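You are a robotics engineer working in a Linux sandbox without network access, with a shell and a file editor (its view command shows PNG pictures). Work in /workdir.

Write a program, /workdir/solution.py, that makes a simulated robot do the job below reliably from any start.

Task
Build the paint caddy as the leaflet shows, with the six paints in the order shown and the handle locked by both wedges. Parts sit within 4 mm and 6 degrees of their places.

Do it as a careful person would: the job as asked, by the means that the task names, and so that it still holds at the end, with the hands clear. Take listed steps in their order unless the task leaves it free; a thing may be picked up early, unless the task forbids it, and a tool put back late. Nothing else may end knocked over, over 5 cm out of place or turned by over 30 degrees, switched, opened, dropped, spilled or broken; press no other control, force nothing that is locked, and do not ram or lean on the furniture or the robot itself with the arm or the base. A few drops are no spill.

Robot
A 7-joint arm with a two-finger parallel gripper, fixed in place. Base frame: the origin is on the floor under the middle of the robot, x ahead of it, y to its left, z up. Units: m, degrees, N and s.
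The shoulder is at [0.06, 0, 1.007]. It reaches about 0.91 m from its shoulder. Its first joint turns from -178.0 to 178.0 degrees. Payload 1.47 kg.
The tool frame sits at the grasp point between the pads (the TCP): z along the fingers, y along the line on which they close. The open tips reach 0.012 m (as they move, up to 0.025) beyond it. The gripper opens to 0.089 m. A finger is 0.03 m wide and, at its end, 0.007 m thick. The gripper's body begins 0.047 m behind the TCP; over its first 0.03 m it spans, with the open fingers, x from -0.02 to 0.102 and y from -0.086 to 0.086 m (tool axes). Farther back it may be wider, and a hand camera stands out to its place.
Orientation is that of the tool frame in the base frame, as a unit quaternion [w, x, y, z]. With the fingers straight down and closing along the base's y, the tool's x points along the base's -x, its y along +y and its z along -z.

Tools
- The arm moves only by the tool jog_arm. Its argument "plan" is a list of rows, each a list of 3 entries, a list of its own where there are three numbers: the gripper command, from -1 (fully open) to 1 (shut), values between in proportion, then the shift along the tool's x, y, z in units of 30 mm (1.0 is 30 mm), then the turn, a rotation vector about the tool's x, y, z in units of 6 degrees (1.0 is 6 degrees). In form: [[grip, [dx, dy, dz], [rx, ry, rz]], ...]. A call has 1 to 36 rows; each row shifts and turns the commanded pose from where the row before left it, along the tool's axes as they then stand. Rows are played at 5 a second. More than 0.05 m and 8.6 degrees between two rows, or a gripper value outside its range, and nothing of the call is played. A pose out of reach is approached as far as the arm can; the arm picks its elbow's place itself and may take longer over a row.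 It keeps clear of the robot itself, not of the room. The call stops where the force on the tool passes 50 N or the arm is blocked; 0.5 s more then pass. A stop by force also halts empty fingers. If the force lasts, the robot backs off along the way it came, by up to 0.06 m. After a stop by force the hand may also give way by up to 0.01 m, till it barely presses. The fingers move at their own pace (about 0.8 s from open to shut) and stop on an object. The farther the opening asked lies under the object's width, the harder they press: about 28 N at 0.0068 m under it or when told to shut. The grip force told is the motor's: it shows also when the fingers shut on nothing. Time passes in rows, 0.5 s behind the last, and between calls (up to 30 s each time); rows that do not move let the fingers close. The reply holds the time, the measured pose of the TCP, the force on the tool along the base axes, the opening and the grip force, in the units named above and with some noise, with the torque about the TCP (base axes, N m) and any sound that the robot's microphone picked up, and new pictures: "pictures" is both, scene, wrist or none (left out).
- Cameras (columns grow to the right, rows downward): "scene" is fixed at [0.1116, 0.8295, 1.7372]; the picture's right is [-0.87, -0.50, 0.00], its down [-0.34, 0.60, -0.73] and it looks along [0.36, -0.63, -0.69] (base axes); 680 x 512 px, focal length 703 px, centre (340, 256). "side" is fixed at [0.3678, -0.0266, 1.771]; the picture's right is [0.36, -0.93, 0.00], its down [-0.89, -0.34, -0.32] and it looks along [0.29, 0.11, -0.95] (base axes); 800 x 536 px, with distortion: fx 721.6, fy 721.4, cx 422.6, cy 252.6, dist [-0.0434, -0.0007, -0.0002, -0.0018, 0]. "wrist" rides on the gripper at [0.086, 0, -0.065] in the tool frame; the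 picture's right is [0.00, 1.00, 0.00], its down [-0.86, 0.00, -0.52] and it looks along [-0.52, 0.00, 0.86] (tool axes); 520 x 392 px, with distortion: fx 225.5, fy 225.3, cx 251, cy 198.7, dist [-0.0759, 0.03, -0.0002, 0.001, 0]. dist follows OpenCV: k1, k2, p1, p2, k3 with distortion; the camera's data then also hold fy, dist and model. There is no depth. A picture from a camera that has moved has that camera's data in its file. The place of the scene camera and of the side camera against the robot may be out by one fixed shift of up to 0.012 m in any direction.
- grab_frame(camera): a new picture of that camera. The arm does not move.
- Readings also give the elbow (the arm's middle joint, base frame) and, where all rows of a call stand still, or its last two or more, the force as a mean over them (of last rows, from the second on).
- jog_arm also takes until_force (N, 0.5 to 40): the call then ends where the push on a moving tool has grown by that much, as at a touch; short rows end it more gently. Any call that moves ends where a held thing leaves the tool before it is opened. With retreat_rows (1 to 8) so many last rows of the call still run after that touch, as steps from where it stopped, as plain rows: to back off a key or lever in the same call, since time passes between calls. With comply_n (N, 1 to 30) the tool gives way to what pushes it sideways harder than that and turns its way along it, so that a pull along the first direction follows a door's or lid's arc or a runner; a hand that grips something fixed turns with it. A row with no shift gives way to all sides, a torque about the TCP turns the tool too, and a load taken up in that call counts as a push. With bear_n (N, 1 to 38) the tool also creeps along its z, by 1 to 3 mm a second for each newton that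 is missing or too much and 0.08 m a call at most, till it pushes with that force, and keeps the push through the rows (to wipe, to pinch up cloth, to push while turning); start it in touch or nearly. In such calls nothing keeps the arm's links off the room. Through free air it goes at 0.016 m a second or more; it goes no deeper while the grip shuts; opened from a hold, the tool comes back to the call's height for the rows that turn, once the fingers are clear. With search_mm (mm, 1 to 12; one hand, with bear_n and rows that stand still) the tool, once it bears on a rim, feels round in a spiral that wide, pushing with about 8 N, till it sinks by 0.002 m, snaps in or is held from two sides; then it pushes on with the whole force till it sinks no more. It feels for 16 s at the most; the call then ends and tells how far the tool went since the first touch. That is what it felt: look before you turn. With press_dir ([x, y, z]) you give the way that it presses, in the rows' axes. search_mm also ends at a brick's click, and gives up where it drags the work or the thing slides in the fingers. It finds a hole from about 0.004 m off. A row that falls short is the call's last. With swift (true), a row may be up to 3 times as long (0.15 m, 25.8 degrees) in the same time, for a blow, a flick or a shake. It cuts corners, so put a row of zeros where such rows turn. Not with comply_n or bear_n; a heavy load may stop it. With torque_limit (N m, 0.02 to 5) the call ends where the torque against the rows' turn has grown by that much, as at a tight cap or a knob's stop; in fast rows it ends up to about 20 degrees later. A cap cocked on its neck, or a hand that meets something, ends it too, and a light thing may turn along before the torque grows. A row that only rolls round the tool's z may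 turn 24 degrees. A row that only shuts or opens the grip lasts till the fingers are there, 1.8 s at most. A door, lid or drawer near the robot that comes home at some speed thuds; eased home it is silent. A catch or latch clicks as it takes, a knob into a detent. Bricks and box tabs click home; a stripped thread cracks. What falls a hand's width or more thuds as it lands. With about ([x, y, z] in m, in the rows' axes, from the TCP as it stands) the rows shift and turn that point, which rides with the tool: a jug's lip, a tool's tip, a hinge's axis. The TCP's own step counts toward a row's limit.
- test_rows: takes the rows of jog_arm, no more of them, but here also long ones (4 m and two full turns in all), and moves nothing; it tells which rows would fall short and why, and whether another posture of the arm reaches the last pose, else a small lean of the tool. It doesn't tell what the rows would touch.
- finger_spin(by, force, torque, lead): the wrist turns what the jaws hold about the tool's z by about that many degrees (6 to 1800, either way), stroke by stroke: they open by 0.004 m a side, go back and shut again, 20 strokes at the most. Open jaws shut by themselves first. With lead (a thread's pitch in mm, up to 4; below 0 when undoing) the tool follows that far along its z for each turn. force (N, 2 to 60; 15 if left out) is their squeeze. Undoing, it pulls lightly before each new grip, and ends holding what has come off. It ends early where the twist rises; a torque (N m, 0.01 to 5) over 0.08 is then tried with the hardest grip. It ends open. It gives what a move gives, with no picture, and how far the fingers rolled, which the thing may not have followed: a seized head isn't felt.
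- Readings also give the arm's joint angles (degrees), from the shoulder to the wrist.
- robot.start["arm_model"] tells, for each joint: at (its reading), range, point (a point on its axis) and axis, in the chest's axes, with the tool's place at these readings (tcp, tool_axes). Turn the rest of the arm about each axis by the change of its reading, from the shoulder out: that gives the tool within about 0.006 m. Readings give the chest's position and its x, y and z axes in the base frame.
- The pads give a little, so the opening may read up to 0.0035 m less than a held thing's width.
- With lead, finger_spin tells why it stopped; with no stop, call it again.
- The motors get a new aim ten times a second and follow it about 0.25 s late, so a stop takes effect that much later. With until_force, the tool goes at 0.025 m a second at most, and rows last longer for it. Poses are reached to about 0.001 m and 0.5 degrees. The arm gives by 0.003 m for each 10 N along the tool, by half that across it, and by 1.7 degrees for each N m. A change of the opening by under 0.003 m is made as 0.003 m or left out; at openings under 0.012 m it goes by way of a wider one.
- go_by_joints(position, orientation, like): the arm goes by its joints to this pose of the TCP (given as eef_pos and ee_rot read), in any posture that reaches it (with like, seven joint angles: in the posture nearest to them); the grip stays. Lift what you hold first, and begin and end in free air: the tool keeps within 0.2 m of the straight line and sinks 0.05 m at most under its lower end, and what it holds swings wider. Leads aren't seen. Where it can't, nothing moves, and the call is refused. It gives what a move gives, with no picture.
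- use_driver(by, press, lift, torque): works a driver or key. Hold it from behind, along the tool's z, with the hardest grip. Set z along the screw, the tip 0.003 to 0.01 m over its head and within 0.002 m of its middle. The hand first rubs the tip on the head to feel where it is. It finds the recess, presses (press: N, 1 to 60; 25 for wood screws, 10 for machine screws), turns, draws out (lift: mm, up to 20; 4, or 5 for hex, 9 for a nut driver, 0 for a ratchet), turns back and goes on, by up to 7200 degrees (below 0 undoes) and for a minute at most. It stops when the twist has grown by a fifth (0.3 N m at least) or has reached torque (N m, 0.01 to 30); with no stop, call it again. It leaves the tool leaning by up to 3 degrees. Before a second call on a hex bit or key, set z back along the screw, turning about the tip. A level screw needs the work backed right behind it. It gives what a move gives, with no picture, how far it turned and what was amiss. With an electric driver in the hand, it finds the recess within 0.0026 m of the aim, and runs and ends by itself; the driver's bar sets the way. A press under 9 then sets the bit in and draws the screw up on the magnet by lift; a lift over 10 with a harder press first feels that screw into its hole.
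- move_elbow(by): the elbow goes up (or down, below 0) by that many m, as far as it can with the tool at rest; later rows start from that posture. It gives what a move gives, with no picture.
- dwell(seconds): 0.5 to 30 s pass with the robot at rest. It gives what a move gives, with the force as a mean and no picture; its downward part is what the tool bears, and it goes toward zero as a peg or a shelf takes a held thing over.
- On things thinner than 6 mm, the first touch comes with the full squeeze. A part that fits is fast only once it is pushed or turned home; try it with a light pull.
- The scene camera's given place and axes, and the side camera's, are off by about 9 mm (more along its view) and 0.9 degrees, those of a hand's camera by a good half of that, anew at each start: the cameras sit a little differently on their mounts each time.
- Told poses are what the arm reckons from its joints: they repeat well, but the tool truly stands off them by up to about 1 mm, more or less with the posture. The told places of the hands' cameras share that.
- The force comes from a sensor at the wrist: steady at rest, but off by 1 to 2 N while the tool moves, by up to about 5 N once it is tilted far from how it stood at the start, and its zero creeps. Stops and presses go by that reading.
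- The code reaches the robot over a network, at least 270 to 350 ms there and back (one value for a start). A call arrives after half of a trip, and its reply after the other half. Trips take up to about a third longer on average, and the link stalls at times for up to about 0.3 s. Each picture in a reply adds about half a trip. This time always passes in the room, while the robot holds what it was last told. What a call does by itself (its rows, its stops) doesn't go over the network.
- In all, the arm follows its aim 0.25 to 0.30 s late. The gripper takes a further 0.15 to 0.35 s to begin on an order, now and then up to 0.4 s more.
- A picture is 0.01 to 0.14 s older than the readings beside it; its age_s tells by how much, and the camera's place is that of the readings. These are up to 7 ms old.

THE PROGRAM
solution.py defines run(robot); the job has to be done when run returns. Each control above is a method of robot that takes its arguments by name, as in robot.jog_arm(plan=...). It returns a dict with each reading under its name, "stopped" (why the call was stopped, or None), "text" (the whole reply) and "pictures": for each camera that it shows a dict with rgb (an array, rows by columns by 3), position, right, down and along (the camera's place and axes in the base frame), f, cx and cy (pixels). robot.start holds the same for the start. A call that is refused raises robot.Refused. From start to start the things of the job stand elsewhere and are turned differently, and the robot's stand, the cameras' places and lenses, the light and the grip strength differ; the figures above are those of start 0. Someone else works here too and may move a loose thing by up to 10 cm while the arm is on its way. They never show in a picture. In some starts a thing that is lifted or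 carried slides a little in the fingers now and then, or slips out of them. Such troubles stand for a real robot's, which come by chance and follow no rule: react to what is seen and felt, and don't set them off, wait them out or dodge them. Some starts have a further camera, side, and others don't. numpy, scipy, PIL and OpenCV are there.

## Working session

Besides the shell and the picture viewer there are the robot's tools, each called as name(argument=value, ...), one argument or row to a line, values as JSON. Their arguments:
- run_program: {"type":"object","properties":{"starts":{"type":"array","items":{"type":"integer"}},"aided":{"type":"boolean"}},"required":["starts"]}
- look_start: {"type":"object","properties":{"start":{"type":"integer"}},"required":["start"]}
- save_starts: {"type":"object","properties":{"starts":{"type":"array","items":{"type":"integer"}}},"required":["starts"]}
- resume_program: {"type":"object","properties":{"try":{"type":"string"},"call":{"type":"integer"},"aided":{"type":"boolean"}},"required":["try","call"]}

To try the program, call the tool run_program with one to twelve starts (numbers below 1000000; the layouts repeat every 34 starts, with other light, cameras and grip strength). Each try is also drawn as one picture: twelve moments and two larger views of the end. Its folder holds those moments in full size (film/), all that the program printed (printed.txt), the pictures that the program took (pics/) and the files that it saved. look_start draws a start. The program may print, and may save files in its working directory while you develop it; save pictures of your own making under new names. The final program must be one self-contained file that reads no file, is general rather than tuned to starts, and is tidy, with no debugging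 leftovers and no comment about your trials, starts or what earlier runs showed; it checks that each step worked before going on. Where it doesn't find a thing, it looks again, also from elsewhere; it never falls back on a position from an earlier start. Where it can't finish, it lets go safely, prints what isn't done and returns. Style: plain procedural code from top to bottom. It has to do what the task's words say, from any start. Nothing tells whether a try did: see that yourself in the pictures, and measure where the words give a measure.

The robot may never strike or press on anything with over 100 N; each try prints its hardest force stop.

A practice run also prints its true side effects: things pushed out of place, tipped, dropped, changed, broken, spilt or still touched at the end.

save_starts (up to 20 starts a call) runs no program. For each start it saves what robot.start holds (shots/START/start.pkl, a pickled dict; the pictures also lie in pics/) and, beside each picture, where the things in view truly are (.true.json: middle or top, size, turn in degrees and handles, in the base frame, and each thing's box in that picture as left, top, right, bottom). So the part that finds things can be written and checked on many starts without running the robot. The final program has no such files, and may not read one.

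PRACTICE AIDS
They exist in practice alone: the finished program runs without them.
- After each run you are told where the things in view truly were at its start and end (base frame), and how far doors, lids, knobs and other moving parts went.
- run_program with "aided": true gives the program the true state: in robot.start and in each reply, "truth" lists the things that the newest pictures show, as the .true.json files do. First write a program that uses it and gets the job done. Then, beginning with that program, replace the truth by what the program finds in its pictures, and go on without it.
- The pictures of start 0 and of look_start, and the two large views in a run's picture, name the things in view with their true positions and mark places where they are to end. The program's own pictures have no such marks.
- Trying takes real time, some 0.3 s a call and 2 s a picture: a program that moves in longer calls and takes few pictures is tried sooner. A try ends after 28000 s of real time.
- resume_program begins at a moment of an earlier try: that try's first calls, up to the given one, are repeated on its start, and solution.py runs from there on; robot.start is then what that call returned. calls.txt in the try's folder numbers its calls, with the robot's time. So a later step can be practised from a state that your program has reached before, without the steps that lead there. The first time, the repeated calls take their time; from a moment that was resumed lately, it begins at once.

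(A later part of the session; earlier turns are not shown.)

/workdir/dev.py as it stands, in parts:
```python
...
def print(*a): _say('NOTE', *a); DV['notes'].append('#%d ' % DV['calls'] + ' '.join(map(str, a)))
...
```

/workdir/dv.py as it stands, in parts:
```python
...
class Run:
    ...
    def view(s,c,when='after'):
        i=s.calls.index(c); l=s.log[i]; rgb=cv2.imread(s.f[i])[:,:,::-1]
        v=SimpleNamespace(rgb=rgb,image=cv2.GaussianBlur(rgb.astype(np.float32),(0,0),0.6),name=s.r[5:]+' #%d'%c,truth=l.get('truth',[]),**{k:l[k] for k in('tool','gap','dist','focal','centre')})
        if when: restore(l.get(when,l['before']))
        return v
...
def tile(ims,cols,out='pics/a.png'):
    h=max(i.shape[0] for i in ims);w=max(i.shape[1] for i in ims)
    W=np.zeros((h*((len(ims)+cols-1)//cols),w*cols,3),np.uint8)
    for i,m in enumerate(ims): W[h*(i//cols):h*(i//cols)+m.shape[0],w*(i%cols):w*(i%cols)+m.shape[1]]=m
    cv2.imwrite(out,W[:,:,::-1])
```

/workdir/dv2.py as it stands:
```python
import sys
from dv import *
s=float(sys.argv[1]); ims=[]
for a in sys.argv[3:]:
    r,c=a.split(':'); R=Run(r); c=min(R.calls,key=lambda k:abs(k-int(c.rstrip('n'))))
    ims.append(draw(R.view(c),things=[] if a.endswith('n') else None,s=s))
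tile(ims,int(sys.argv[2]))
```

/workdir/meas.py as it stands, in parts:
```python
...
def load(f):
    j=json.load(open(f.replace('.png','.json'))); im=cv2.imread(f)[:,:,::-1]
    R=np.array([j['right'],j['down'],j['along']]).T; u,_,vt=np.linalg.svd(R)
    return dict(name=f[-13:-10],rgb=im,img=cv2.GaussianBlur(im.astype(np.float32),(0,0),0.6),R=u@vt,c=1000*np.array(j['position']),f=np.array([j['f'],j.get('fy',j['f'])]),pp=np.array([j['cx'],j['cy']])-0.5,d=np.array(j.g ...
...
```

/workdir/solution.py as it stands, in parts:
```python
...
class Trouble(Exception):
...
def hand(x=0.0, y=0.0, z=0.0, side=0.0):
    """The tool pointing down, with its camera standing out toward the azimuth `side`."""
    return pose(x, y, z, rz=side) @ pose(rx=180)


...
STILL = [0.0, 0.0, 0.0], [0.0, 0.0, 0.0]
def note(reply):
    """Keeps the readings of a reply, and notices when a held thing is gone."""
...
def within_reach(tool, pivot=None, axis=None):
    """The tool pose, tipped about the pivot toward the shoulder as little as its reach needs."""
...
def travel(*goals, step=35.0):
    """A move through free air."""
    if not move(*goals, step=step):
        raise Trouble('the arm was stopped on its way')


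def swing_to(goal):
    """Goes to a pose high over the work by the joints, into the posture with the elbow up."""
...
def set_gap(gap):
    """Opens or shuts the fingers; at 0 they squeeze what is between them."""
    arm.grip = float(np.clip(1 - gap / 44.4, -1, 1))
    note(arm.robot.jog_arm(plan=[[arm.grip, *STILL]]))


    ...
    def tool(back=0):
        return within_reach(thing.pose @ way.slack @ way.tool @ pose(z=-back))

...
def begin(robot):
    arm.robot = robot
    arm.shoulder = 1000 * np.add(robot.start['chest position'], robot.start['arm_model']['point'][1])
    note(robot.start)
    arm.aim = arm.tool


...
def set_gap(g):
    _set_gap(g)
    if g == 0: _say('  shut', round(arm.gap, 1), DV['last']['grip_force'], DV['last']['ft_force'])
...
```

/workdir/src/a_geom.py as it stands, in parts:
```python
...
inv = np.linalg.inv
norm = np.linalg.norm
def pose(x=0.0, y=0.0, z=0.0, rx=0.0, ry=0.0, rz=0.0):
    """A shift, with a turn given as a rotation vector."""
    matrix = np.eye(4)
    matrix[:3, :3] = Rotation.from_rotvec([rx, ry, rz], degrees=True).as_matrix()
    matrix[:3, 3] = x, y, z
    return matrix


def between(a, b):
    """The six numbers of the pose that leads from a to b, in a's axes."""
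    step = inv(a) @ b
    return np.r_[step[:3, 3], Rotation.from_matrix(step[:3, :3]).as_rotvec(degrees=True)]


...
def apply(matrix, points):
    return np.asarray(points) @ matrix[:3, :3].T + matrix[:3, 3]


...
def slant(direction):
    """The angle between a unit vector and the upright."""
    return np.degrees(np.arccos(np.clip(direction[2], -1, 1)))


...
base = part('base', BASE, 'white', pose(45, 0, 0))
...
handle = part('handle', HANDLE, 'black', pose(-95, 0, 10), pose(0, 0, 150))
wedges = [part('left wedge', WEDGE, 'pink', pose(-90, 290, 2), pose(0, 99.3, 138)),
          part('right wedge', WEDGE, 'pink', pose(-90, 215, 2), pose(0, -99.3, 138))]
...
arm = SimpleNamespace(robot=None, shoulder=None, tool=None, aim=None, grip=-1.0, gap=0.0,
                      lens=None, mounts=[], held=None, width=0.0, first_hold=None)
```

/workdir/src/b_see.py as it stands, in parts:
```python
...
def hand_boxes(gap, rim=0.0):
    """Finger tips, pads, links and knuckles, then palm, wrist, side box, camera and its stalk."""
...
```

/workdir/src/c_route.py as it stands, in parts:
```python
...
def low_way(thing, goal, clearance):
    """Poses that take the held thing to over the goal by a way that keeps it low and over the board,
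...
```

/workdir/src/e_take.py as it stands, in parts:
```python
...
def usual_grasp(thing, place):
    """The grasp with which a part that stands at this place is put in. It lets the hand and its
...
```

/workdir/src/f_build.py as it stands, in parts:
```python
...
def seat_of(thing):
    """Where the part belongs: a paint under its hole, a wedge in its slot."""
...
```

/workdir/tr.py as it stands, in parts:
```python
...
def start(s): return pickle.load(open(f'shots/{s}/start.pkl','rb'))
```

```bash
cd /workdir && python dv2.py 1.6 2 019_start2:141 019_start2:143 019_start2:147 019_start2:141n; awk '/===== handle/,/===== left wedge/' runs/019_start0/log.txt | cut -c1-200 | grep -v "fit deck\|fit base"; grep -n "def put_handle" -A75 src_v1/*.py | cut -d- -f3- | head -120
```

```text
#295 t773 ===== handle
#295 t773 --- step
#295 t773   TAKE handle tool [   0.    -25.     18.    127.28 -127.28   -0.  ] w 18 36 slack 0.0 att [  0.    -0.   -89.99]
#301 t785   fit handle [-0.02 -0.52  0.29 -0.    0.    0.04] sup 0.95 [-140.44   -2.31   10.18   -0.      0.      0.36]
#303 t790   move ok   [-141.09  -27.22   27.15    0.13   -0.01  -89.53] err [-0.1   0.8   1.03  0.09 -0.07 -0.11] F [0.3, 0.2, -0.3] [-0.03, 0.04, 0.03]
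#304 t791   fit handle [-0.14 -0.51  0.38 -0.    0.    0.01] sup 0.88 [-140.57   -2.13   10.26   -0.      0.      0.37]
#306 t794   shut 18.1 28.4 [0.6, 0.3, -0.2]
#306 t794   ROUTE 0s 51 [-141   -2   29    0] [-109  -39   25    0] [-109  -75   25    0] [ -94 -108   19    0] [ -91 -144   19    0] [ -90 -180   19    0] [ -78 -216   19    0] [ -45 -231   19    0] 
#308 t815   move ok   [  -0.74 -231.34  151.54    0.08   -0.01   -0.1 ] err [ 0.87  0.78 -0.51  0.01 -0.08  0.1 ] F [0.3, 0.2, -0.6] [-0.04, 0.02, 0.02]
#309 t816    HELD truth-est [ 0.3  -0.45  2.03] yaw -90.0 tilt 0 est [ 0.05  0.06 -0.07]
#309 t816   hold [-0.03 -0.04  0.    0.   -0.   -0.06] sup 0.84 slid 0.1 turned 0.1 
#310 t819   move ok   [  -0.05 -216.8   151.36    0.08   -0.01   -0.09] err [ 0.33  0.09 -0.32  0.01 -0.08  0.09] F [0.2, 0.0, -0.8] [0.0, 0.01, 0.02]
#311 t820    HELD truth-est [ 0.64 -0.14  2.24] yaw -90.0 tilt 0 est [ 0.06  0.04 -0.06]
#311 t820   hold [-0.    0.01  0.    0.   -0.   -0.02] sup 0.85 slid 0.0 turned 0.1 
#312 t822   move ok   [  -0.25 -213.01  151.66    0.08   -0.02   -0.09] err [ 0.53  0.3  -0.62  0.02 -0.08  0.09] F [0.4, -0.1, -0.7] [0.01, 0.04, 0.02]
#313 t824   move ok   [   0.17 -204.31  151.66    0.08   -0.02   -0.01] err [ 0.83 -0.17 -0.62  0.02 -0.08  0.01] F [0.0, -0.5, -0.6] [0.04, 0.02, 0.05]
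#314 t827   move ok   [  -0.27 -191.18  151.95   -0.16   -0.26   -0.09] err [ 0.63  0.39 -1.02  0.26  0.16  0.09] F [0.5, -0.3, 0.2] [0.09, 0.03, 0.01]
#315 t830   move ok   [  -0.1  -166.26  151.38   -0.08   -0.18   -0.09] err [ 0.73  0.19 -0.42  0.18  0.08  0.09] F [0.6, -0.5, 1.1] [0.13, 0.05, 0.02]
#316 t834   move ok   [  -0.18 -141.18  151.45   -0.16   -0.26   -0.09] err [ 0.63  0.29 -0.52  0.26  0.16  0.09] F [0.3, -0.1, 0.1] [0.05, 0.02, 0.03]
#317 t837   move ok   [   0.06 -115.9   151.71   -0.24   -0.18   -0.01] err [ 0.33 -0.   -0.81  0.18  0.24  0.01] F [0.5, 0.2, 0.0] [0.0, 0.03, 0.02]
#318 t841   move ok   [ -0.04 -91.   151.6   -0.24  -0.18  -0.01] err [ 0.43  0.1  -0.71  0.18  0.24  0.01] F [0.1, 0.1, -0.2] [0.01, 0.0, 0.03]
#319 t842    HELD truth-est [ 0.25 -0.31  1.78] yaw -90.0 tilt 0 est [-0.31 -0.2  -0.04]
#319 t842   hold [ 0.01 -0.02  0.    0.   -0.   -0.02] sup 0.83 slid 0.1 turned 0.1 
#320 t844   move ok   [  0.41 -91.73 151.47   0.08  -0.02   0.04] err [ 1.25 -0.42 -1.13  0.02 -0.08 -0.04] F [0.6, -0.9, 1.7] [0.02, 0.01, 0.02]
#321 t846   TAKE handle tool [   0.     25.     19.    127.28 -127.28   -0.  ] w 18 36 slack 0.0 att [  0.09  -0.01 -90.87]
#327 t854   fit handle [ 0.33  1.45  0.12 -0.    0.   -0.01] sup 0.91 [  0.04 -90.99 150.05   0.     0.     0.03]
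#329 t859   move ok   [ -0.04 -65.77 168.42  -0.12  -0.14 -89.98] err [-0.22  0.07  0.63  0.01  0.17  0.01] F [0.3, 0.0, -0.2] [-0.01, 0.04, 0.03]
#330 t860   fit handle [ 0.11 -1.22  0.34 -0.    0.    0.02] sup 0.91 [  0.14 -90.81 150.26   0.     0.     0.05]
#332 t863   shut 18.1 28.1 [0.0, 0.2, -0.1]
#333 t868   move ok   [  0.39 -35.3  150.06   0.    -0.01   0.02] err [-0.21 -0.38  0.94  0.01 -0.   -0.02] F [0.2, 0.0, -0.2] [0.0, 0.02, 0.02]
#334 t869    HELD truth-est [ 0.85 -0.7   0.35] yaw -91.0 tilt 0 est [-0.01 -0.01  0.02]
#334 t869   hold [ 0.28  0.1  -0.   -0.    0.   -0.09] sup 0.83 slid 0.3 turned 0.1 
#335 t871   move ok   [ -0.03 -31.7  151.    -0.    -0.01  -0.02] err [ 0.2   0.03 -0.    0.01  0.    0.02] F [0.2, 0.0, -0.4] [0.0, 0.02, 0.02]
#336 t874   move ok   [ -0.29 -23.   150.5   -0.    -0.01  -0.02] err [0.5  0.29 0.5  0.01 0.   0.02] F [0.2, 0.0, -0.3] [0.0, 0.02, 0.02]
#337 t877   move ok   [ -0.32  -3.1  150.5   -0.    -0.01  -0.02] err [0.6  0.32 0.5  0.01 0.   0.02] F [0.4, -0.1, -0.1] [0.04, 0.03, 0.01]
#338 t878    HELD truth-est [ 1.18 -0.45  0.75] yaw -90.0 tilt 0 est [-0.   -0.01  0.06]
#338 t878   hold [ 0.    0.2  -0.    0.    0.   -0.12] sup 0.76 slid 0.4 turned 0.2 
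#339 t880   move ok   [  0.58  -0.02 150.37  -0.    -0.01   0.25] err [ 0.02 -0.47 -0.06  0.01  0.   -0.25] F [-0.5, -0.4, 0.0] [0.03, 0.01, 0.03]
#343 t886    truth caddy handle [  1.24  -0.89 155.62] -90.0 0
#343 t886   fit handle [-0.16 -0.95  1.17 -0.08  0.02 -0.31] sup 0.90 [  0.81  -1.3  151.08  -0.08   0.02  -0.03]
#343 t886 --- step
#343 t886 ===== left wedge
```

View /workdir/pics/a.png

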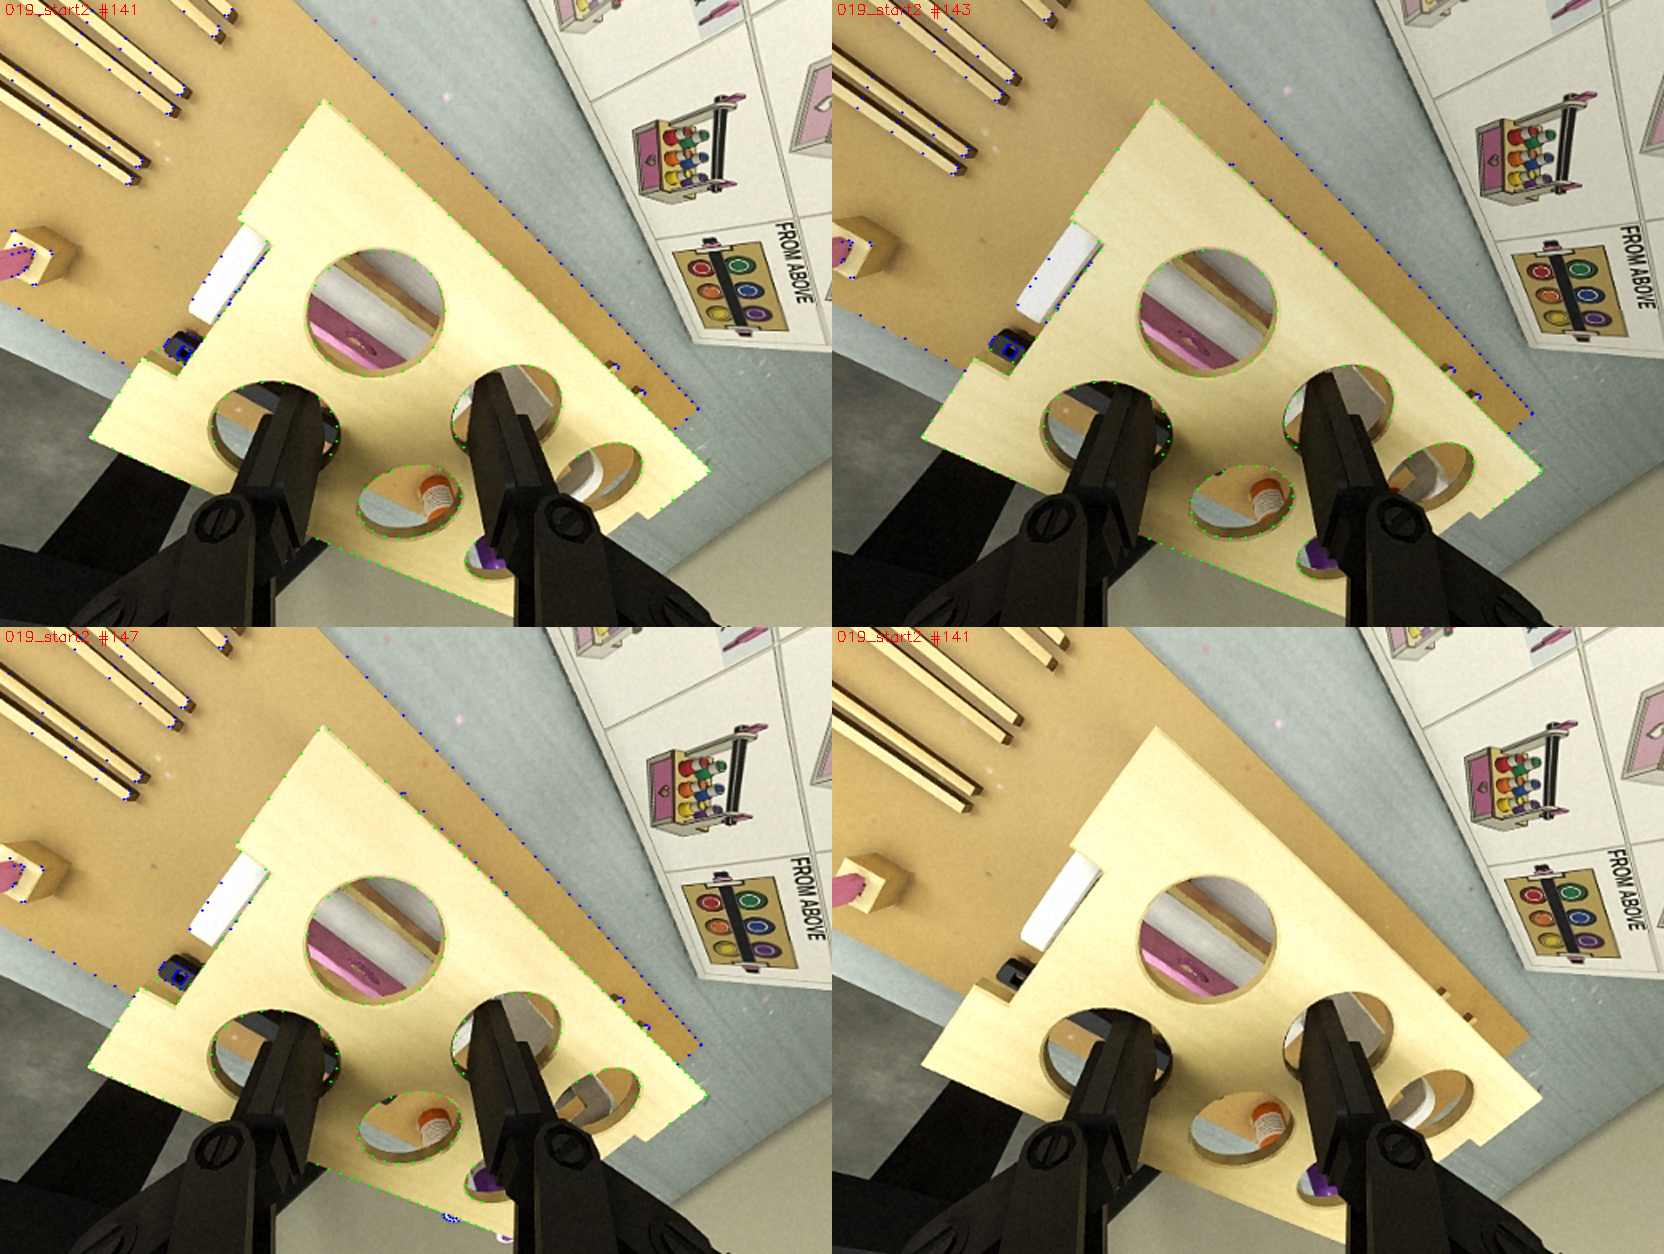

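```bash
cd /workdir && cat > t5.py <<'E'
from dv import *
R=Run('019_start0'); v=R.view(350,'after')
t=wedges[0]; w=usual_grasp(t,t.pose); arm.aim=arm.tool=t.pose@w.tool; t.hold=inv(w.tool); arm.gap=6
print(between(base.pose,handle.pose),handle.lost,handle.hold)
P=low_way(t,seat_of(t)@pose(z=53),19)
for p in P[-20:]: print(between(base.pose,p)[[0,1,2,5]])
for c in (343,347,350,355,357):
    v=R.view(c); print(c,[(x['name'],x['centre']) for x in v.truth if 'handle' in x['name'] or 'base' in x['name']])
E
python t5.py; grep -n "^35[2-5] \|^34[0-9] " runs/019_start0/calls.txt | cut -c1-200; grep -n "def put_handle\|def put_deck\|def put_in\|def put_wedge" src_v1/*
```

```text
[  0.81  -1.3  151.08  -0.08   0.02  -0.03] False None
[-47.71 172.63  18.91  -0.  ]
[-41.71 172.67  18.91  -0.  ]
[-35.71 172.72  18.91  -0.  ]
[-29.71 172.77  18.91  -0.  ]
[-23.71 172.81  18.91  -0.  ]
[-17.71 172.86  18.91  -0.  ]
[-11.72 172.9   18.91  -0.  ]
[ -5.69 169.95  18.91  -0.  ]
[  0.35 163.99  74.43  -0.  ]
[  0.4  157.99  74.44  -0.  ]
[  0.44 151.99  74.45  -0.  ]
[  0.49 145.99  89.28  -0.  ]
[  0.54 139.99  89.28  -0.  ]
[  0.58 134.   121.28  -0.  ]
[  0.63 128.   131.28  -0.  ]
[  0.67 122.   181.93  -0.  ]
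[  0.72 116.   181.94  -0.  ]
[  0.76 110.   181.95  -0.  ]
[  0.81 104.   191.    -0.  ]
[  0.85  98.   191.    -0.  ]
343 [('caddy handle', [0.693, 0.06, 0.905]), ('handle wedge', [0.557, 0.275, 0.778]), ('handle wedge', [0.557, 0.35, 0.778]), ('caddy base', [0.693, 0.061, 0.836])]
347 [('caddy handle', [0.693, 0.06, 0.905]), ('handle wedge', [0.557, 0.275, 0.778]), ('handle wedge', [0.557, 0.35, 0.778]), ('caddy base', [0.693, 0.061, 0.836])]
350 [('caddy handle', [0.693, 0.06, 0.905]), ('handle wedge', [0.557, 0.275, 0.778]), ('handle wedge', [0.557, 0.35, 0.778]), ('caddy base', [0.693, 0.061, 0.836])]
355 [('caddy handle', [0.693, 0.057, 0.905]), ('handle wedge', [0.557, 0.275, 0.778]), ('handle wedge', [0.692, 0.158, 0.966]), ('caddy base', [0.693, 0.061, 0.836])]
357 [('caddy handle', [0.693, 0.057, 0.905]), ('handle wedge', [0.557, 0.275, 0.778]), ('handle wedge', [0.692, 0.157, 0.959]), ('caddy base', [0.693, 0.061, 0.836])]
340:340 881.8 s jog_arm
341:341 883.9 s jog_arm
342:342 885.4 s jog_arm
343:343 886.5 s jog_arm
344:344 889.2 s go_by_joints
345:345 890.8 s jog_arm
346:346 892.5 s jog_arm
347:347 893.6 s jog_arm
348:348 895.0 s jog_arm
349:349 898.8 s jog_arm
352:352 902.9 s jog_arm
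353:353 914.6 s jog_arm
354:354 923.7 s jog_arm
355:355 924.8 s jog_arm
```

```bash
cd /workdir && ls runs/017_start1/pics runs/018_start1/pics runs/018_start1 runs/019_start0/film | head -70; ls -t pics | head -20; cat body.py | head -40
```

```text
runs/017_start1/pics:
028_wrist.json
028_wrist.png
033_wrist.json
033_wrist.png
037_wrist.json
037_wrist.png

runs/018_start1:
calls.txt
film
film.png
hand.pkl
pics
printed.txt
solution.py

runs/018_start1/pics:
029_wrist.json
029_wrist.png
034_wrist.json
034_wrist.png
038_wrist.json
038_wrist.png
052_wrist.json
052_wrist.png
059_wrist.json
059_wrist.png
065_wrist.json
065_wrist.png
069_scene.json
069_scene.png
074_wrist.json
074_wrist.png
075_scene.json
075_scene.png
080_wrist.json
080_wrist.png
081_scene.json
081_scene.png

runs/019_start0/film:
00_0s.png
01_49s.png
02_96s.png
03_163s.png
04_228s.png
05_327s.png
06_461s.png
07_652s.png
08_859s.png
09_1074s.png
10_1254s.png
11_1440s.png
a.png
b.png
m1.png
m0.png
m3.png
m2.png
def run(robot):
    arm.robot=robot; note(robot.start); arm.aim=arm.tool; arm.mounts=[]
    arm.shoulder=1000*(np.array(robot.start['chest position'])+robot.start['arm_model']['point'][1])
    np.set_printoptions(precision=2,suppress=True,linewidth=170)
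    up=arm.tool.copy(); up[2,3]=1200
    travel(up)
    V=[]
    for y in (-60,160):
        swing_to(hand(450,y,1200)@pose(ry=30)); V.append(look()); print(arm.mounts[-1],between(arm.aim,arm.tool))
    edges = [BOARD.edges] + [np.c_[apply(t.rack, t.shape.edges[::4, :3]), t.shape.edges[::4, 3:]] for t in THINGS if t.rack is not None]
    edges=np.vstack(edges); K=SimpleNamespace(edges=edges[edges[:,2]<65])
    sc,B=max((candidates(K,V,pose(620,0,z),(250,350),range(-12,13,2),4)[0] for z in range(700,801,10)),key=lambda c:c[0])
    print(sc,between(np.eye(4),B))
    for x,y,z,side,lean in [(-40,0,300,0,35),(30,0,250,0,0),(-20,60,250,90,0),(-20,170,250,90,35),(-20,220,260,90,-20),(-20,-60,250,-90,0),(-20,-170,250,-90,35),(-20,-220,260,-90,-20)]:
        swing_to(within_reach(B@hand(x,y,z,side)@pose(ry=lean))); V.append(look()); r=robot.dwell(seconds=0.5); print(arm.mounts[-1],between(arm.aim,arm.tool),r['time'],r['joint angles'])
```

```bash
cd /workdir && cat > /tmp/hs.py <<'E'

import pickle
def run(robot):
    begin(robot)
    travel(within_reach(pose(z=200 + arm.shoulder[2] - arm.aim[2, 3]) @ arm.aim))
    cam=robot.start['pictures']['scene']; p=1000*np.array(cam['position']); al=np.array(cam['along'])
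    c=p+al*560; out=[]
    az=np.degrees(np.arctan2(al[1],al[0]))
    for side in (az+180,az+90):
        T=hand(*(c-[0,0,40]),side)@pose(ry=-38 if side==az+180 else 0)
        if side==az+180: T=hand(*(c-[0,0,40]),side)@pose(ry=40)
        swing_to(T)
        for g in ((88,49,25,6) if side==az+180 else (6,)):
            set_gap(g); r=note(robot.jog_arm(plan=[[arm.grip,*STILL]]*3,pictures='scene')); s=r['pictures']['scene']
            out.append((arm.tool.copy(),arm.gap,{k:v for k,v in s.items()}))
    pickle.dump(out,open('hs.pkl','wb'))
E
cat src/*.py /tmp/hs.py > solution.py
```

```text
(no output)
```

run_program(
  starts=[0],
  aided=true,
)

```text
start 0: the program ran to its end; ended at 23 s after 14 calls; force stops 0; side effects: none; picture: runs/020_start0/film.png
truly, at the start (base frame, m): caddy side middle [0.647, 0.315, 0.774], turned -90.0 degrees; caddy side middle [0.702, 0.315, 0.774], turned -90.0 degrees; caddy divider middle [0.757, 0.315, 0.774], turned -90.0 degrees; bottle deck middle [0.725, -0.195, 0.762], turned -90.0 degrees; sealed red paint middle [0.612, -0.265, 0.799], turned -82.0 degrees; sealed orange paint middle [0.542, -0.125, 0.799], turned -104.0 degrees; sealed yellow paint middle [0.612, -0.195, 0.799], turned -70.0 degrees; sealed green paint middle [0.542, -0.265, 0.799], turned -95.0 degrees; sealed blue paint middle [0.612, -0.125, 0.799], turned -78.0 degrees; sealed purple paint middle [0.542, -0.195, 0.799], turned -108.0 degrees; caddy handle middle [0.552, 0.06, 0.765], turned -90.0 degrees; handle wedge middle [0.557, 0.275, 0.778], turned -90.0 degrees; handle wedge middle [0.557, 0.35, 0.778], turned -90.0 degrees; caddy base middle [0.692, 0.06, 0.836], turned -90.0 degrees; paint caddy work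 board middle [0.647, 0.06, 0.757], turned -90.0 degrees
truly, at the end (base frame, m): caddy side middle [0.647, 0.315, 0.774], turned -90.0 degrees; caddy side middle [0.702, 0.315, 0.774], turned -90.0 degrees; caddy divider middle [0.757, 0.315, 0.774], turned -90.0 degrees; bottle deck middle [0.725, -0.195, 0.762], turned -90.0 degrees; sealed red paint middle [0.612, -0.265, 0.799], turned -82.0 degrees; sealed orange paint middle [0.542, -0.125, 0.799], turned -104.0 degrees; sealed yellow paint middle [0.612, -0.195, 0.799], turned -70.0 degrees; sealed green paint middle [0.542, -0.265, 0.799], turned -95.0 degrees; sealed blue paint middle [0.612, -0.125, 0.799], turned -78.0 degrees; sealed purple paint middle [0.542, -0.195, 0.799], turned -108.0 degrees; caddy handle middle [0.552, 0.06, 0.765], turned -90.0 degrees; handle wedge middle [0.557, 0.275, 0.778], turned -90.0 degrees; handle wedge middle [0.557, 0.35, 0.778], turned -90.0 degrees
```

```bash
cd /workdir && cat > t6.py <<'E'
from dv import *
out=pickle.load(open('runs/020_start0/hs.pkl','rb')); ims=[]
for T,g,s in out:
    C=np.eye(4); C[:3,:3]=np.array([s['right'],s['down'],s['along']]).T; C[:3,3]=1000*np.array(s['position'])
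    k=4; rgb=np.asarray(s['rgb']).astype(np.float32); rgb=(255*(rgb/255)**0.55).astype(np.uint8)
    im=cv2.resize(rgb,None,fx=k,fy=k,interpolation=cv2.INTER_CUBIC)
    def pr(p):
        l=apply(inv(C)@T,p); return (l[...,:2]/l[...,2:]*s['f']+[s['cx'],s['cy']])*k
    for lo,hi in hand_boxes(g)[:12]:
        c=np.array([(0,lo[1],lo[2]),(0,hi[1],lo[2]),(0,hi[1],hi[2]),(0,lo[1],hi[2])])
        cv2.polylines(im,[pr(c).astype(np.int32)],True,(255,0,0),1)
    u,v=pr(np.array([0,0,-45.])).astype(int); print(slant(inv(C)[:3,:3]@T[:3,0]),norm(T[:3,3]-C[:3,3]))
    ims.append(im[max(v-480,0):v+420,max(u-450,0):u+450])
tile([cv2.resize(i,None,fx=.7,fy=.7,interpolation=cv2.INTER_AREA) for i in ims],3)
E
python t6.py
```

```text
176.64646464408327 588.3226495724942
176.64646464408327 588.3226495724942
176.64646464408327 588.3226495724942
176.64646464408327 588.3226495724942
131.19134452790152 588.9655337963336
```

View /workdir/pics/a.png

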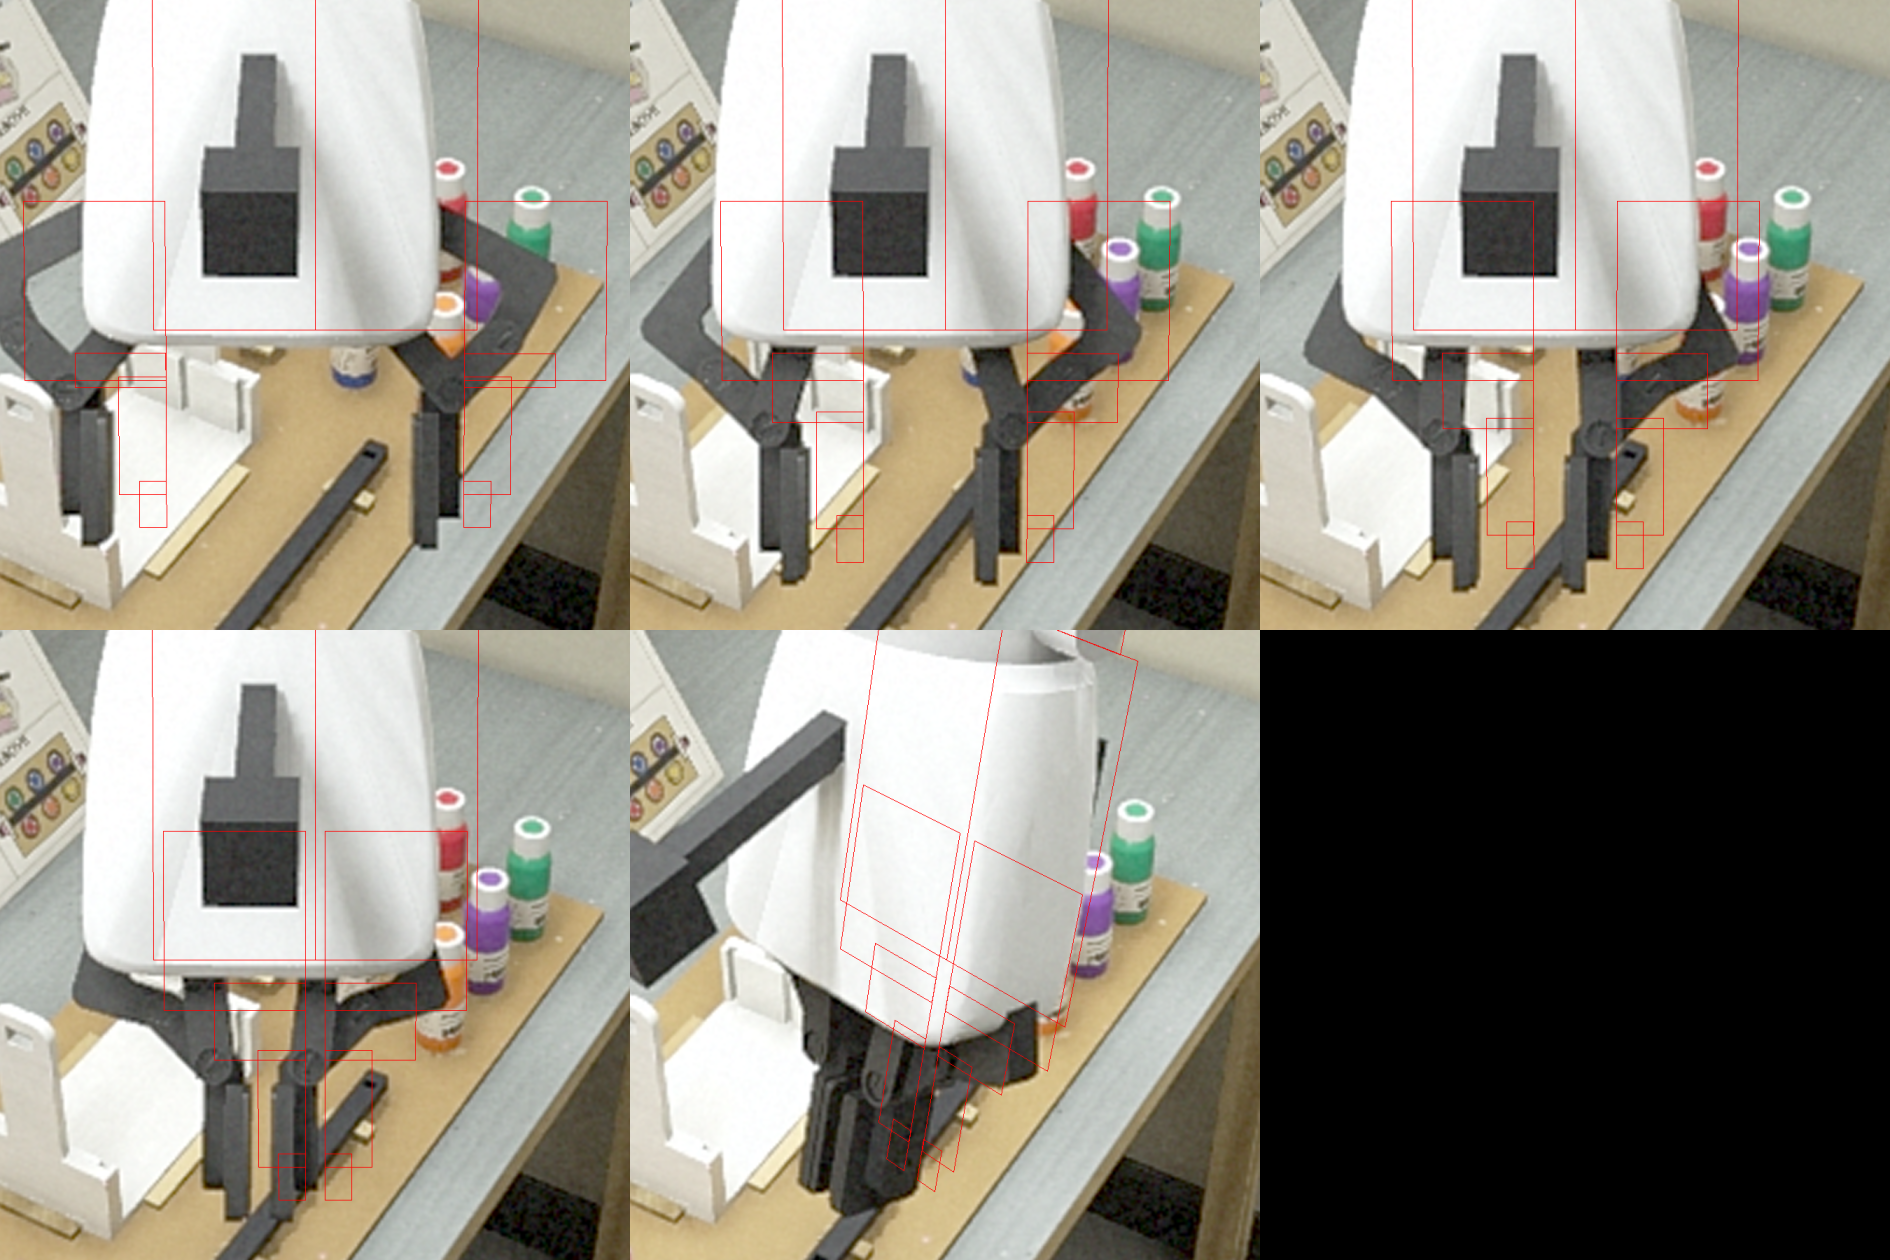

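```bash
cd /workdir && ls src_v1; cat src_v1/e*.py src_v1/f*.py 2>/dev/null | head -330
```

```text
a_geom.py
b_see.py
c_move.py
d_find.py
e_build.py
# ---------------------------------------------------------------- taking and placing

# Sideways steps, in mm, for the tries at an opening.
TRIES = 0.7 * np.array([(0, 0), (0, 0), (1, 0), (-1, 0), (0, 1), (0, -1), (1, 1), (-1, -1),
                        (1, -1), (-1, 1), (2, 0), (-2, 0), (0, 2), (0, -2)])


def take(thing, grasp_for, opening, width, lift=16):
    """Picks a thing up. grasp_for gives the tool's pose, and the thing's once the fingers shut."""
    for _ in range(5):
        rise()
        grasp, _ = grasp_for(thing)
        swing_to(at_height(grasp, SAFE))
        set_gap(opening)
        travel(within_reach(pose(z=70) @ grasp))
        if not find(thing, [look()]):
            search(thing)
            continue
        grasp, gripped = grasp_for(thing)
        sway = pose(*(thing.pose[:3, :3] - gripped[:3, :3]) @ apply(inv(gripped) @ grasp, PADS[:3, 3]))
        travel(within_reach(pose(z=35) @ sway @ grasp))
        if not move(within_reach(sway @ grasp), step=3, until_force=4):
            continue
        if not find(thing, [look()], 3):
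            continue
        travel(grasp)
        off = between(grasp, arm.tool) * [1, 0, 1, 0, 1, 0]
        set_gap(0)
        if abs(arm.gap - width) > 3:
            set_gap(opening)
            continue
        thing.hold = inv(grasp @ pose(*off)) @ gripped
        if lift:
            travel(within_reach(pose(z=lift) @ grasp), step=2)
        return
    raise Trouble(f'the {thing.name} could not be picked up')


def held_at(thing):
    return arm.tool @ thing.hold


def carry(thing, *places, pivot=None, step=25.0, **options):
    """Moves the held thing through these poses, tipped where the reach needs that."""
    goals = [within_reach(place @ inv(thing.hold), place[:3, 3] if pivot is None else pivot)
             for place in places]
    free = move(*goals, step=step, **options)
    if not free and not options:
        raise Trouble(f'the {thing.name} met something on its way')
    return free


def lifted(place, height):
    """The pose, moved up or down to a height over the board."""
    return pose(z=board.pose[2, 3] + height - place[2, 3]) @ place


def check_hold(thing, view):
    """Measures how the thing sits in the fingers, and whether it has slid down between them."""
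    start, best, score = thing.hold, None, -1
    for slide in (0, 3, 6, 9, 12) if thing.shape is not WEDGE else ():
        thing.hold = pose(*-slide * view.tool[2, :3]) @ start
        fit([thing], [view], SLID)
        if support(thing, [view]) > score + 0.05:
            best, score = thing.hold, support(thing, [view])
    if best is not None and abs((best @ inv(start))[2, 3]) > 1.5:
        thing.hold = best
        print('   SLID', between(np.eye(4), best @ inv(start)), score)
        return
    thing.hold = start
    fit([thing], [view], HELD, (5, 3, 2, 1.5))


def refit(view):
    """Measures the caddy afresh, as it can slide in its jig. The deck, once on, shows that best."""
    before = base.pose
    if deck.done:
        measure(deck, [view])
        base.pose = deck.pose
        measure(base, [view], (0.5, 0.5, 0.3, 1e-3, 1e-3, 0.15))
    else:
        measure(base, [view])
    for thing in STEPS:
        if thing.done and thing is not deck:
            thing.pose = base.pose @ inv(before) @ thing.pose
    if handle.done:
        measure(handle, [view], (0.5, 2, 0.4, 1e-3, 1e-3, 0.2))


def let_go(thing, opening):
    thing.pose, thing.hold = held_at(thing), None
    set_gap(opening)


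def lower_into(thing, seat, mouth, lead):
    """Finds the opening whose rim the thing meets `mouth` mm over its seat, and goes `lead` in."""
    for dx, dy in TRIES:
        carry(thing, seat() @ pose(z=mouth + 6), step=10, until_force=8)
        view = look()
        check_hold(thing, view)
        refit(view)
        line = seat() @ pose(dx, dy, mouth)
        carry(thing, line @ pose(z=3), pivot=line[:3, 3], step=2)
        if carry(thing, line @ pose(z=-lead), pivot=line[:3, 3], step=1, until_force=3):
            return line
    raise Trouble(f'the {thing.name} does not go in')


def press_home(thing, seat, pivot, force=4):
    """Lowers the thing until it bears. Gives how far over its seat it then is."""
    if carry(thing, seat @ pose(z=4), pivot=pivot, step=3, until_force=force + 4):
        carry(thing, seat @ pose(z=-3), pivot=pivot, step=1, until_force=force)
    return between(seat, held_at(thing))[2]


def confirm(thing):
    """Looks whether the thing, just let go, sits in its place."""
    travel(within_reach(pose(z=30) @ arm.aim), step=6)
    travel(within_reach(pose(z=40) @ arm.aim))
    view = look()
    refit(view)
    thing.pose = lifted(thing.pose, thing.seat[2, 3])
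    fit([thing], [view], (3, 3, 3, 1, 1, 2))
    off = between(base.pose @ thing.seat, thing.pose)
    thing.done = is_seen(thing, [view]) and norm(off[:3]) < 3.5 and norm(off[3:5]) < 4
    thing.height = thing.seat[2, 3]
    if not thing.done:
        raise Trouble(f'the {thing.name} does not sit in its place')


# ---------------------------------------------------------------- sides and divider

def panel_shift(panel):
    """Where along a panel the hand holds it, so that hand and camera fit between the posts."""
    return -26 if panel.seat[0, 3] == 0 else 0


def panel_grasp(panel):
    """Upright if the arm reaches that; else leaning along the panel, and then tipping it too."""
    inward = np.sign(panel.pose[1, 3] - arm.shoulder[1])
    ways = ([(0, 0, panel_shift(panel))] + [(lean, 0, -26 * inward) for lean in range(0, 30, 3)]
            + [(30, tip, -26 * inward) for tip in range(13)])
    for lean, tip, shift in ways:
        gripped = panel.pose @ pose(z=5, ry=-tip) @ pose(z=-5)
        grasp = gripped @ pose(0, shift, 38, rx=lean * inward) @ hand(z=18, side=90)
        if reaches(pose(z=20) @ grasp):
            return grasp, gripped
    raise Trouble(f'the {panel.name} is out of reach')


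def regrip_panel(panel):
    """Stands the panel on the board between the fingers and takes it again with an upright hand."""
    spot = board.pose @ pose(-35, 255)
    carry(panel, lifted(held_at(panel), 25), spot @ pose(z=25), spot @ pose(z=8))
    carry(panel, spot @ pose(z=-8), step=1, until_force=3)
    let_go(panel, 13)
    panel.pose = lifted(spot, 0)
    grasp = panel.pose @ hand(0, panel_shift(panel), 56, 90)
    travel(grasp, step=6)
    off = between(grasp, arm.tool) * [1, 0, 1, 0, 1, 0]
    set_gap(0)
    panel.hold = inv(grasp @ pose(*off)) @ panel.pose
    travel(pose(z=10) @ grasp, step=3)


def fit_panel(panel):
    take(panel, panel_grasp, 28, 6)
    check_hold(panel, look())
    if apart(panel.hold, inv(hand(0, panel_shift(panel), 56, 90))) > 4:
        regrip_panel(panel)

    def seat():
        return base.pose @ panel.seat

    # The divider goes down between the posts turned a little, which leaves room at both ends.
    turn = pose(rz=14 if panel_shift(panel) else 0)
    carry(panel, lifted(held_at(panel), 60), lifted(held_at(panel), 190), lifted(seat() @ turn, 190))
    view = look()
    check_hold(panel, view)
    refit(view)
    carry(panel, lifted(seat() @ turn, 185))
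    if not carry(panel, lifted(seat() @ turn, 68), step=5, until_force=5):
        raise Trouble(f'the {panel.name} met something between the posts')
    line = lower_into(panel, seat, 51, 8)
    press_home(panel, seat(), (line[:3, 3] + seat()[:3, 3]) / 2)
    let_go(panel, 16)
    confirm(panel)


# ---------------------------------------------------------------- deck

def deck_grasp(thing):
    """The fingers go into two holes, across the corner, where the hand fits between the posts."""
    grasp = thing.pose @ hand(0, 27, 15, 41)
    pivot = apply(grasp, [0, 0, 12])
    return pose(z=-18) @ within_reach(pose(z=18) @ grasp, pivot + [0, 0, 18], -thing.pose[:3, 1]), thing.pose


def fit_deck():
    take(deck, deck_grasp, 66, 49)
    check_hold(deck, look())

    def seat():
        return base.pose @ deck.seat

    carry(deck, lifted(held_at(deck), 190), lifted(seat(), 190))
    line = lower_into(deck, seat, 114, 14)
    press_home(deck, seat(), line[:3, 3])
    let_go(deck, 64)
    confirm(deck)


# ---------------------------------------------------------------- paints

def paint_side(paint):
    """The camera stands out away from the nearer post."""
    return -90 * np.sign(paint.seat[1, 3])


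def paint_grasp(paint):
    paint.pose[:3, :3] = base.pose[:3, :3]
    return paint.pose @ hand(z=107, side=paint_side(paint)), paint.pose


def fit_paint(paint):
    take(paint, paint_grasp, 48, 25.5)
    check_hold(paint, look())

    def seat():
        return lifted(deck.pose @ pose(*paint.seat[:2, 3]), 9)

    front = base.pose @ pose(-100, -110, 120)
    carry(paint, lifted(held_at(paint), 120), front, base.pose @ pose(-70, paint.seat[1, 3], 120),
          lifted(seat(), 120))
    line = lower_into(paint, seat, 57, 9)
    press_home(paint, seat(), line[:3, 3])
    let_go(paint, 35)
    confirm(paint)


# ---------------------------------------------------------------- handle

def way_in():
    """The base's frame, turned so that the handle comes in along y from the side nearer the robot."""
    return base.pose @ pose(rz=0 if board.pose[1, 3] > arm.shoulder[1] else 180)


def in_window(along, pitch=0.0, yaw=0.0):
    """The handle's pose with its axis through the first window and its middle so far beyond it."""
    return way_in() @ pose(0, -90.5, 157, rx=pitch, rz=-yaw) @ pose(0, along, -6)


def face_the_way(thing):
    """The handle is the same from both ends; its frame is made to point the way that it goes in."""
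    if thing.pose[:3, 1] @ way_in()[:3, 1] < 0:
        thing.pose = thing.pose @ pose(rz=180)


def outer_grasp(thing):
    """Behind the middle, so that the handle can go in until it balances on the first sill."""
    face_the_way(thing)
    for lean in range(30):
        hold = pose(0, -25 - lean / 3, 6, rx=-lean) @ hand(z=14, side=-90)
        if reaches(pose(z=5) @ in_window(-126) @ hold):
            return thing.pose @ hold, thing.pose
    raise Trouble('the window is out of reach')


def inner_grasp(thing):
    """Just inside the first post."""
    face_the_way(thing)
    along = between(thing.pose, in_window(0))[1] + 25
    return thing.pose @ hand(0, along, 20, -90), thing.pose


def slide_handle(place_for, alongs):
    """Pushes the handle along through the windows and gives way to their sides."""
    zero = np.array(note(arm.robot.jog_arm(plan=[[arm.grip, *STILL]]))['ft_force'])
    for along in alongs:
        for _ in range(4):
            free = carry(handle, place_for(along), step=2, until_force=3)
            force = np.array(note(arm.robot.jog_arm(plan=[[arm.grip, *STILL]]))['ft_force']) - zero
            if free:
                break
        else:
            raise Trouble('the handle jams in the windows')


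def fit_handle():
    take(handle, outer_grasp, 36, 18)
    check_hold(handle, look())
    carry(handle, lifted(held_at(handle), 200), lifted(in_window(-60), 200))
    view = look()
    check_hold(handle, view)
    refit(view)
    carry(handle, lifted(in_window(-135), 200), in_window(-135))
    for dx, dz in TRIES[:, ::-1] * 1.2:
        carry(handle, in_window(-125), step=4)
        view = look()
        check_hold(handle, view)
        refit(view)
        shift = pose(dx, 0, dz)
        carry(handle, in_window(-122) @ shift, step=2)
        if carry(handle, in_window(-113) @ shift, step=1, until_force=3):
            break
    else:
        raise Trouble('the handle does not go into the first window')
    slide_handle(lambda along: in_window(along) @ pose(dx / 2, 0, dz / 2), range(-100, 1, 25))
    check_hold(handle, look())
    carry(handle, in_window(0) @ pose(z=-0.8), step=1)
    let_go(handle, 36)
    handle.height = 150
    take(handle, inner_grasp, 36, 18, 1)
    for dx, dz in TRIES[:, ::-1] * 1.2:
        carry(handle, in_window(55), step=3, until_force=4)
        view = look()
        check_hold(handle, view)
        refit(view)
        pitch, yaw = np.degrees(np.array([dz, dx]) / 176)
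        carry(handle, in_window(59, pitch, yaw), step=2)
        if carry(handle, in_window(68, pitch, yaw), step=1, until_force=3):
            break
    else:
        raise Trouble('the handle does not go into the second window')
    slide_handle(lambda along: in_window(along, pitch, yaw), [88])
    view = look()
    check_hold(handle, view)
    refit(view)
    carry(handle, in_window(90.5) @ pose(z=-0.5), step=1)
    let_go(handle, 30)
```

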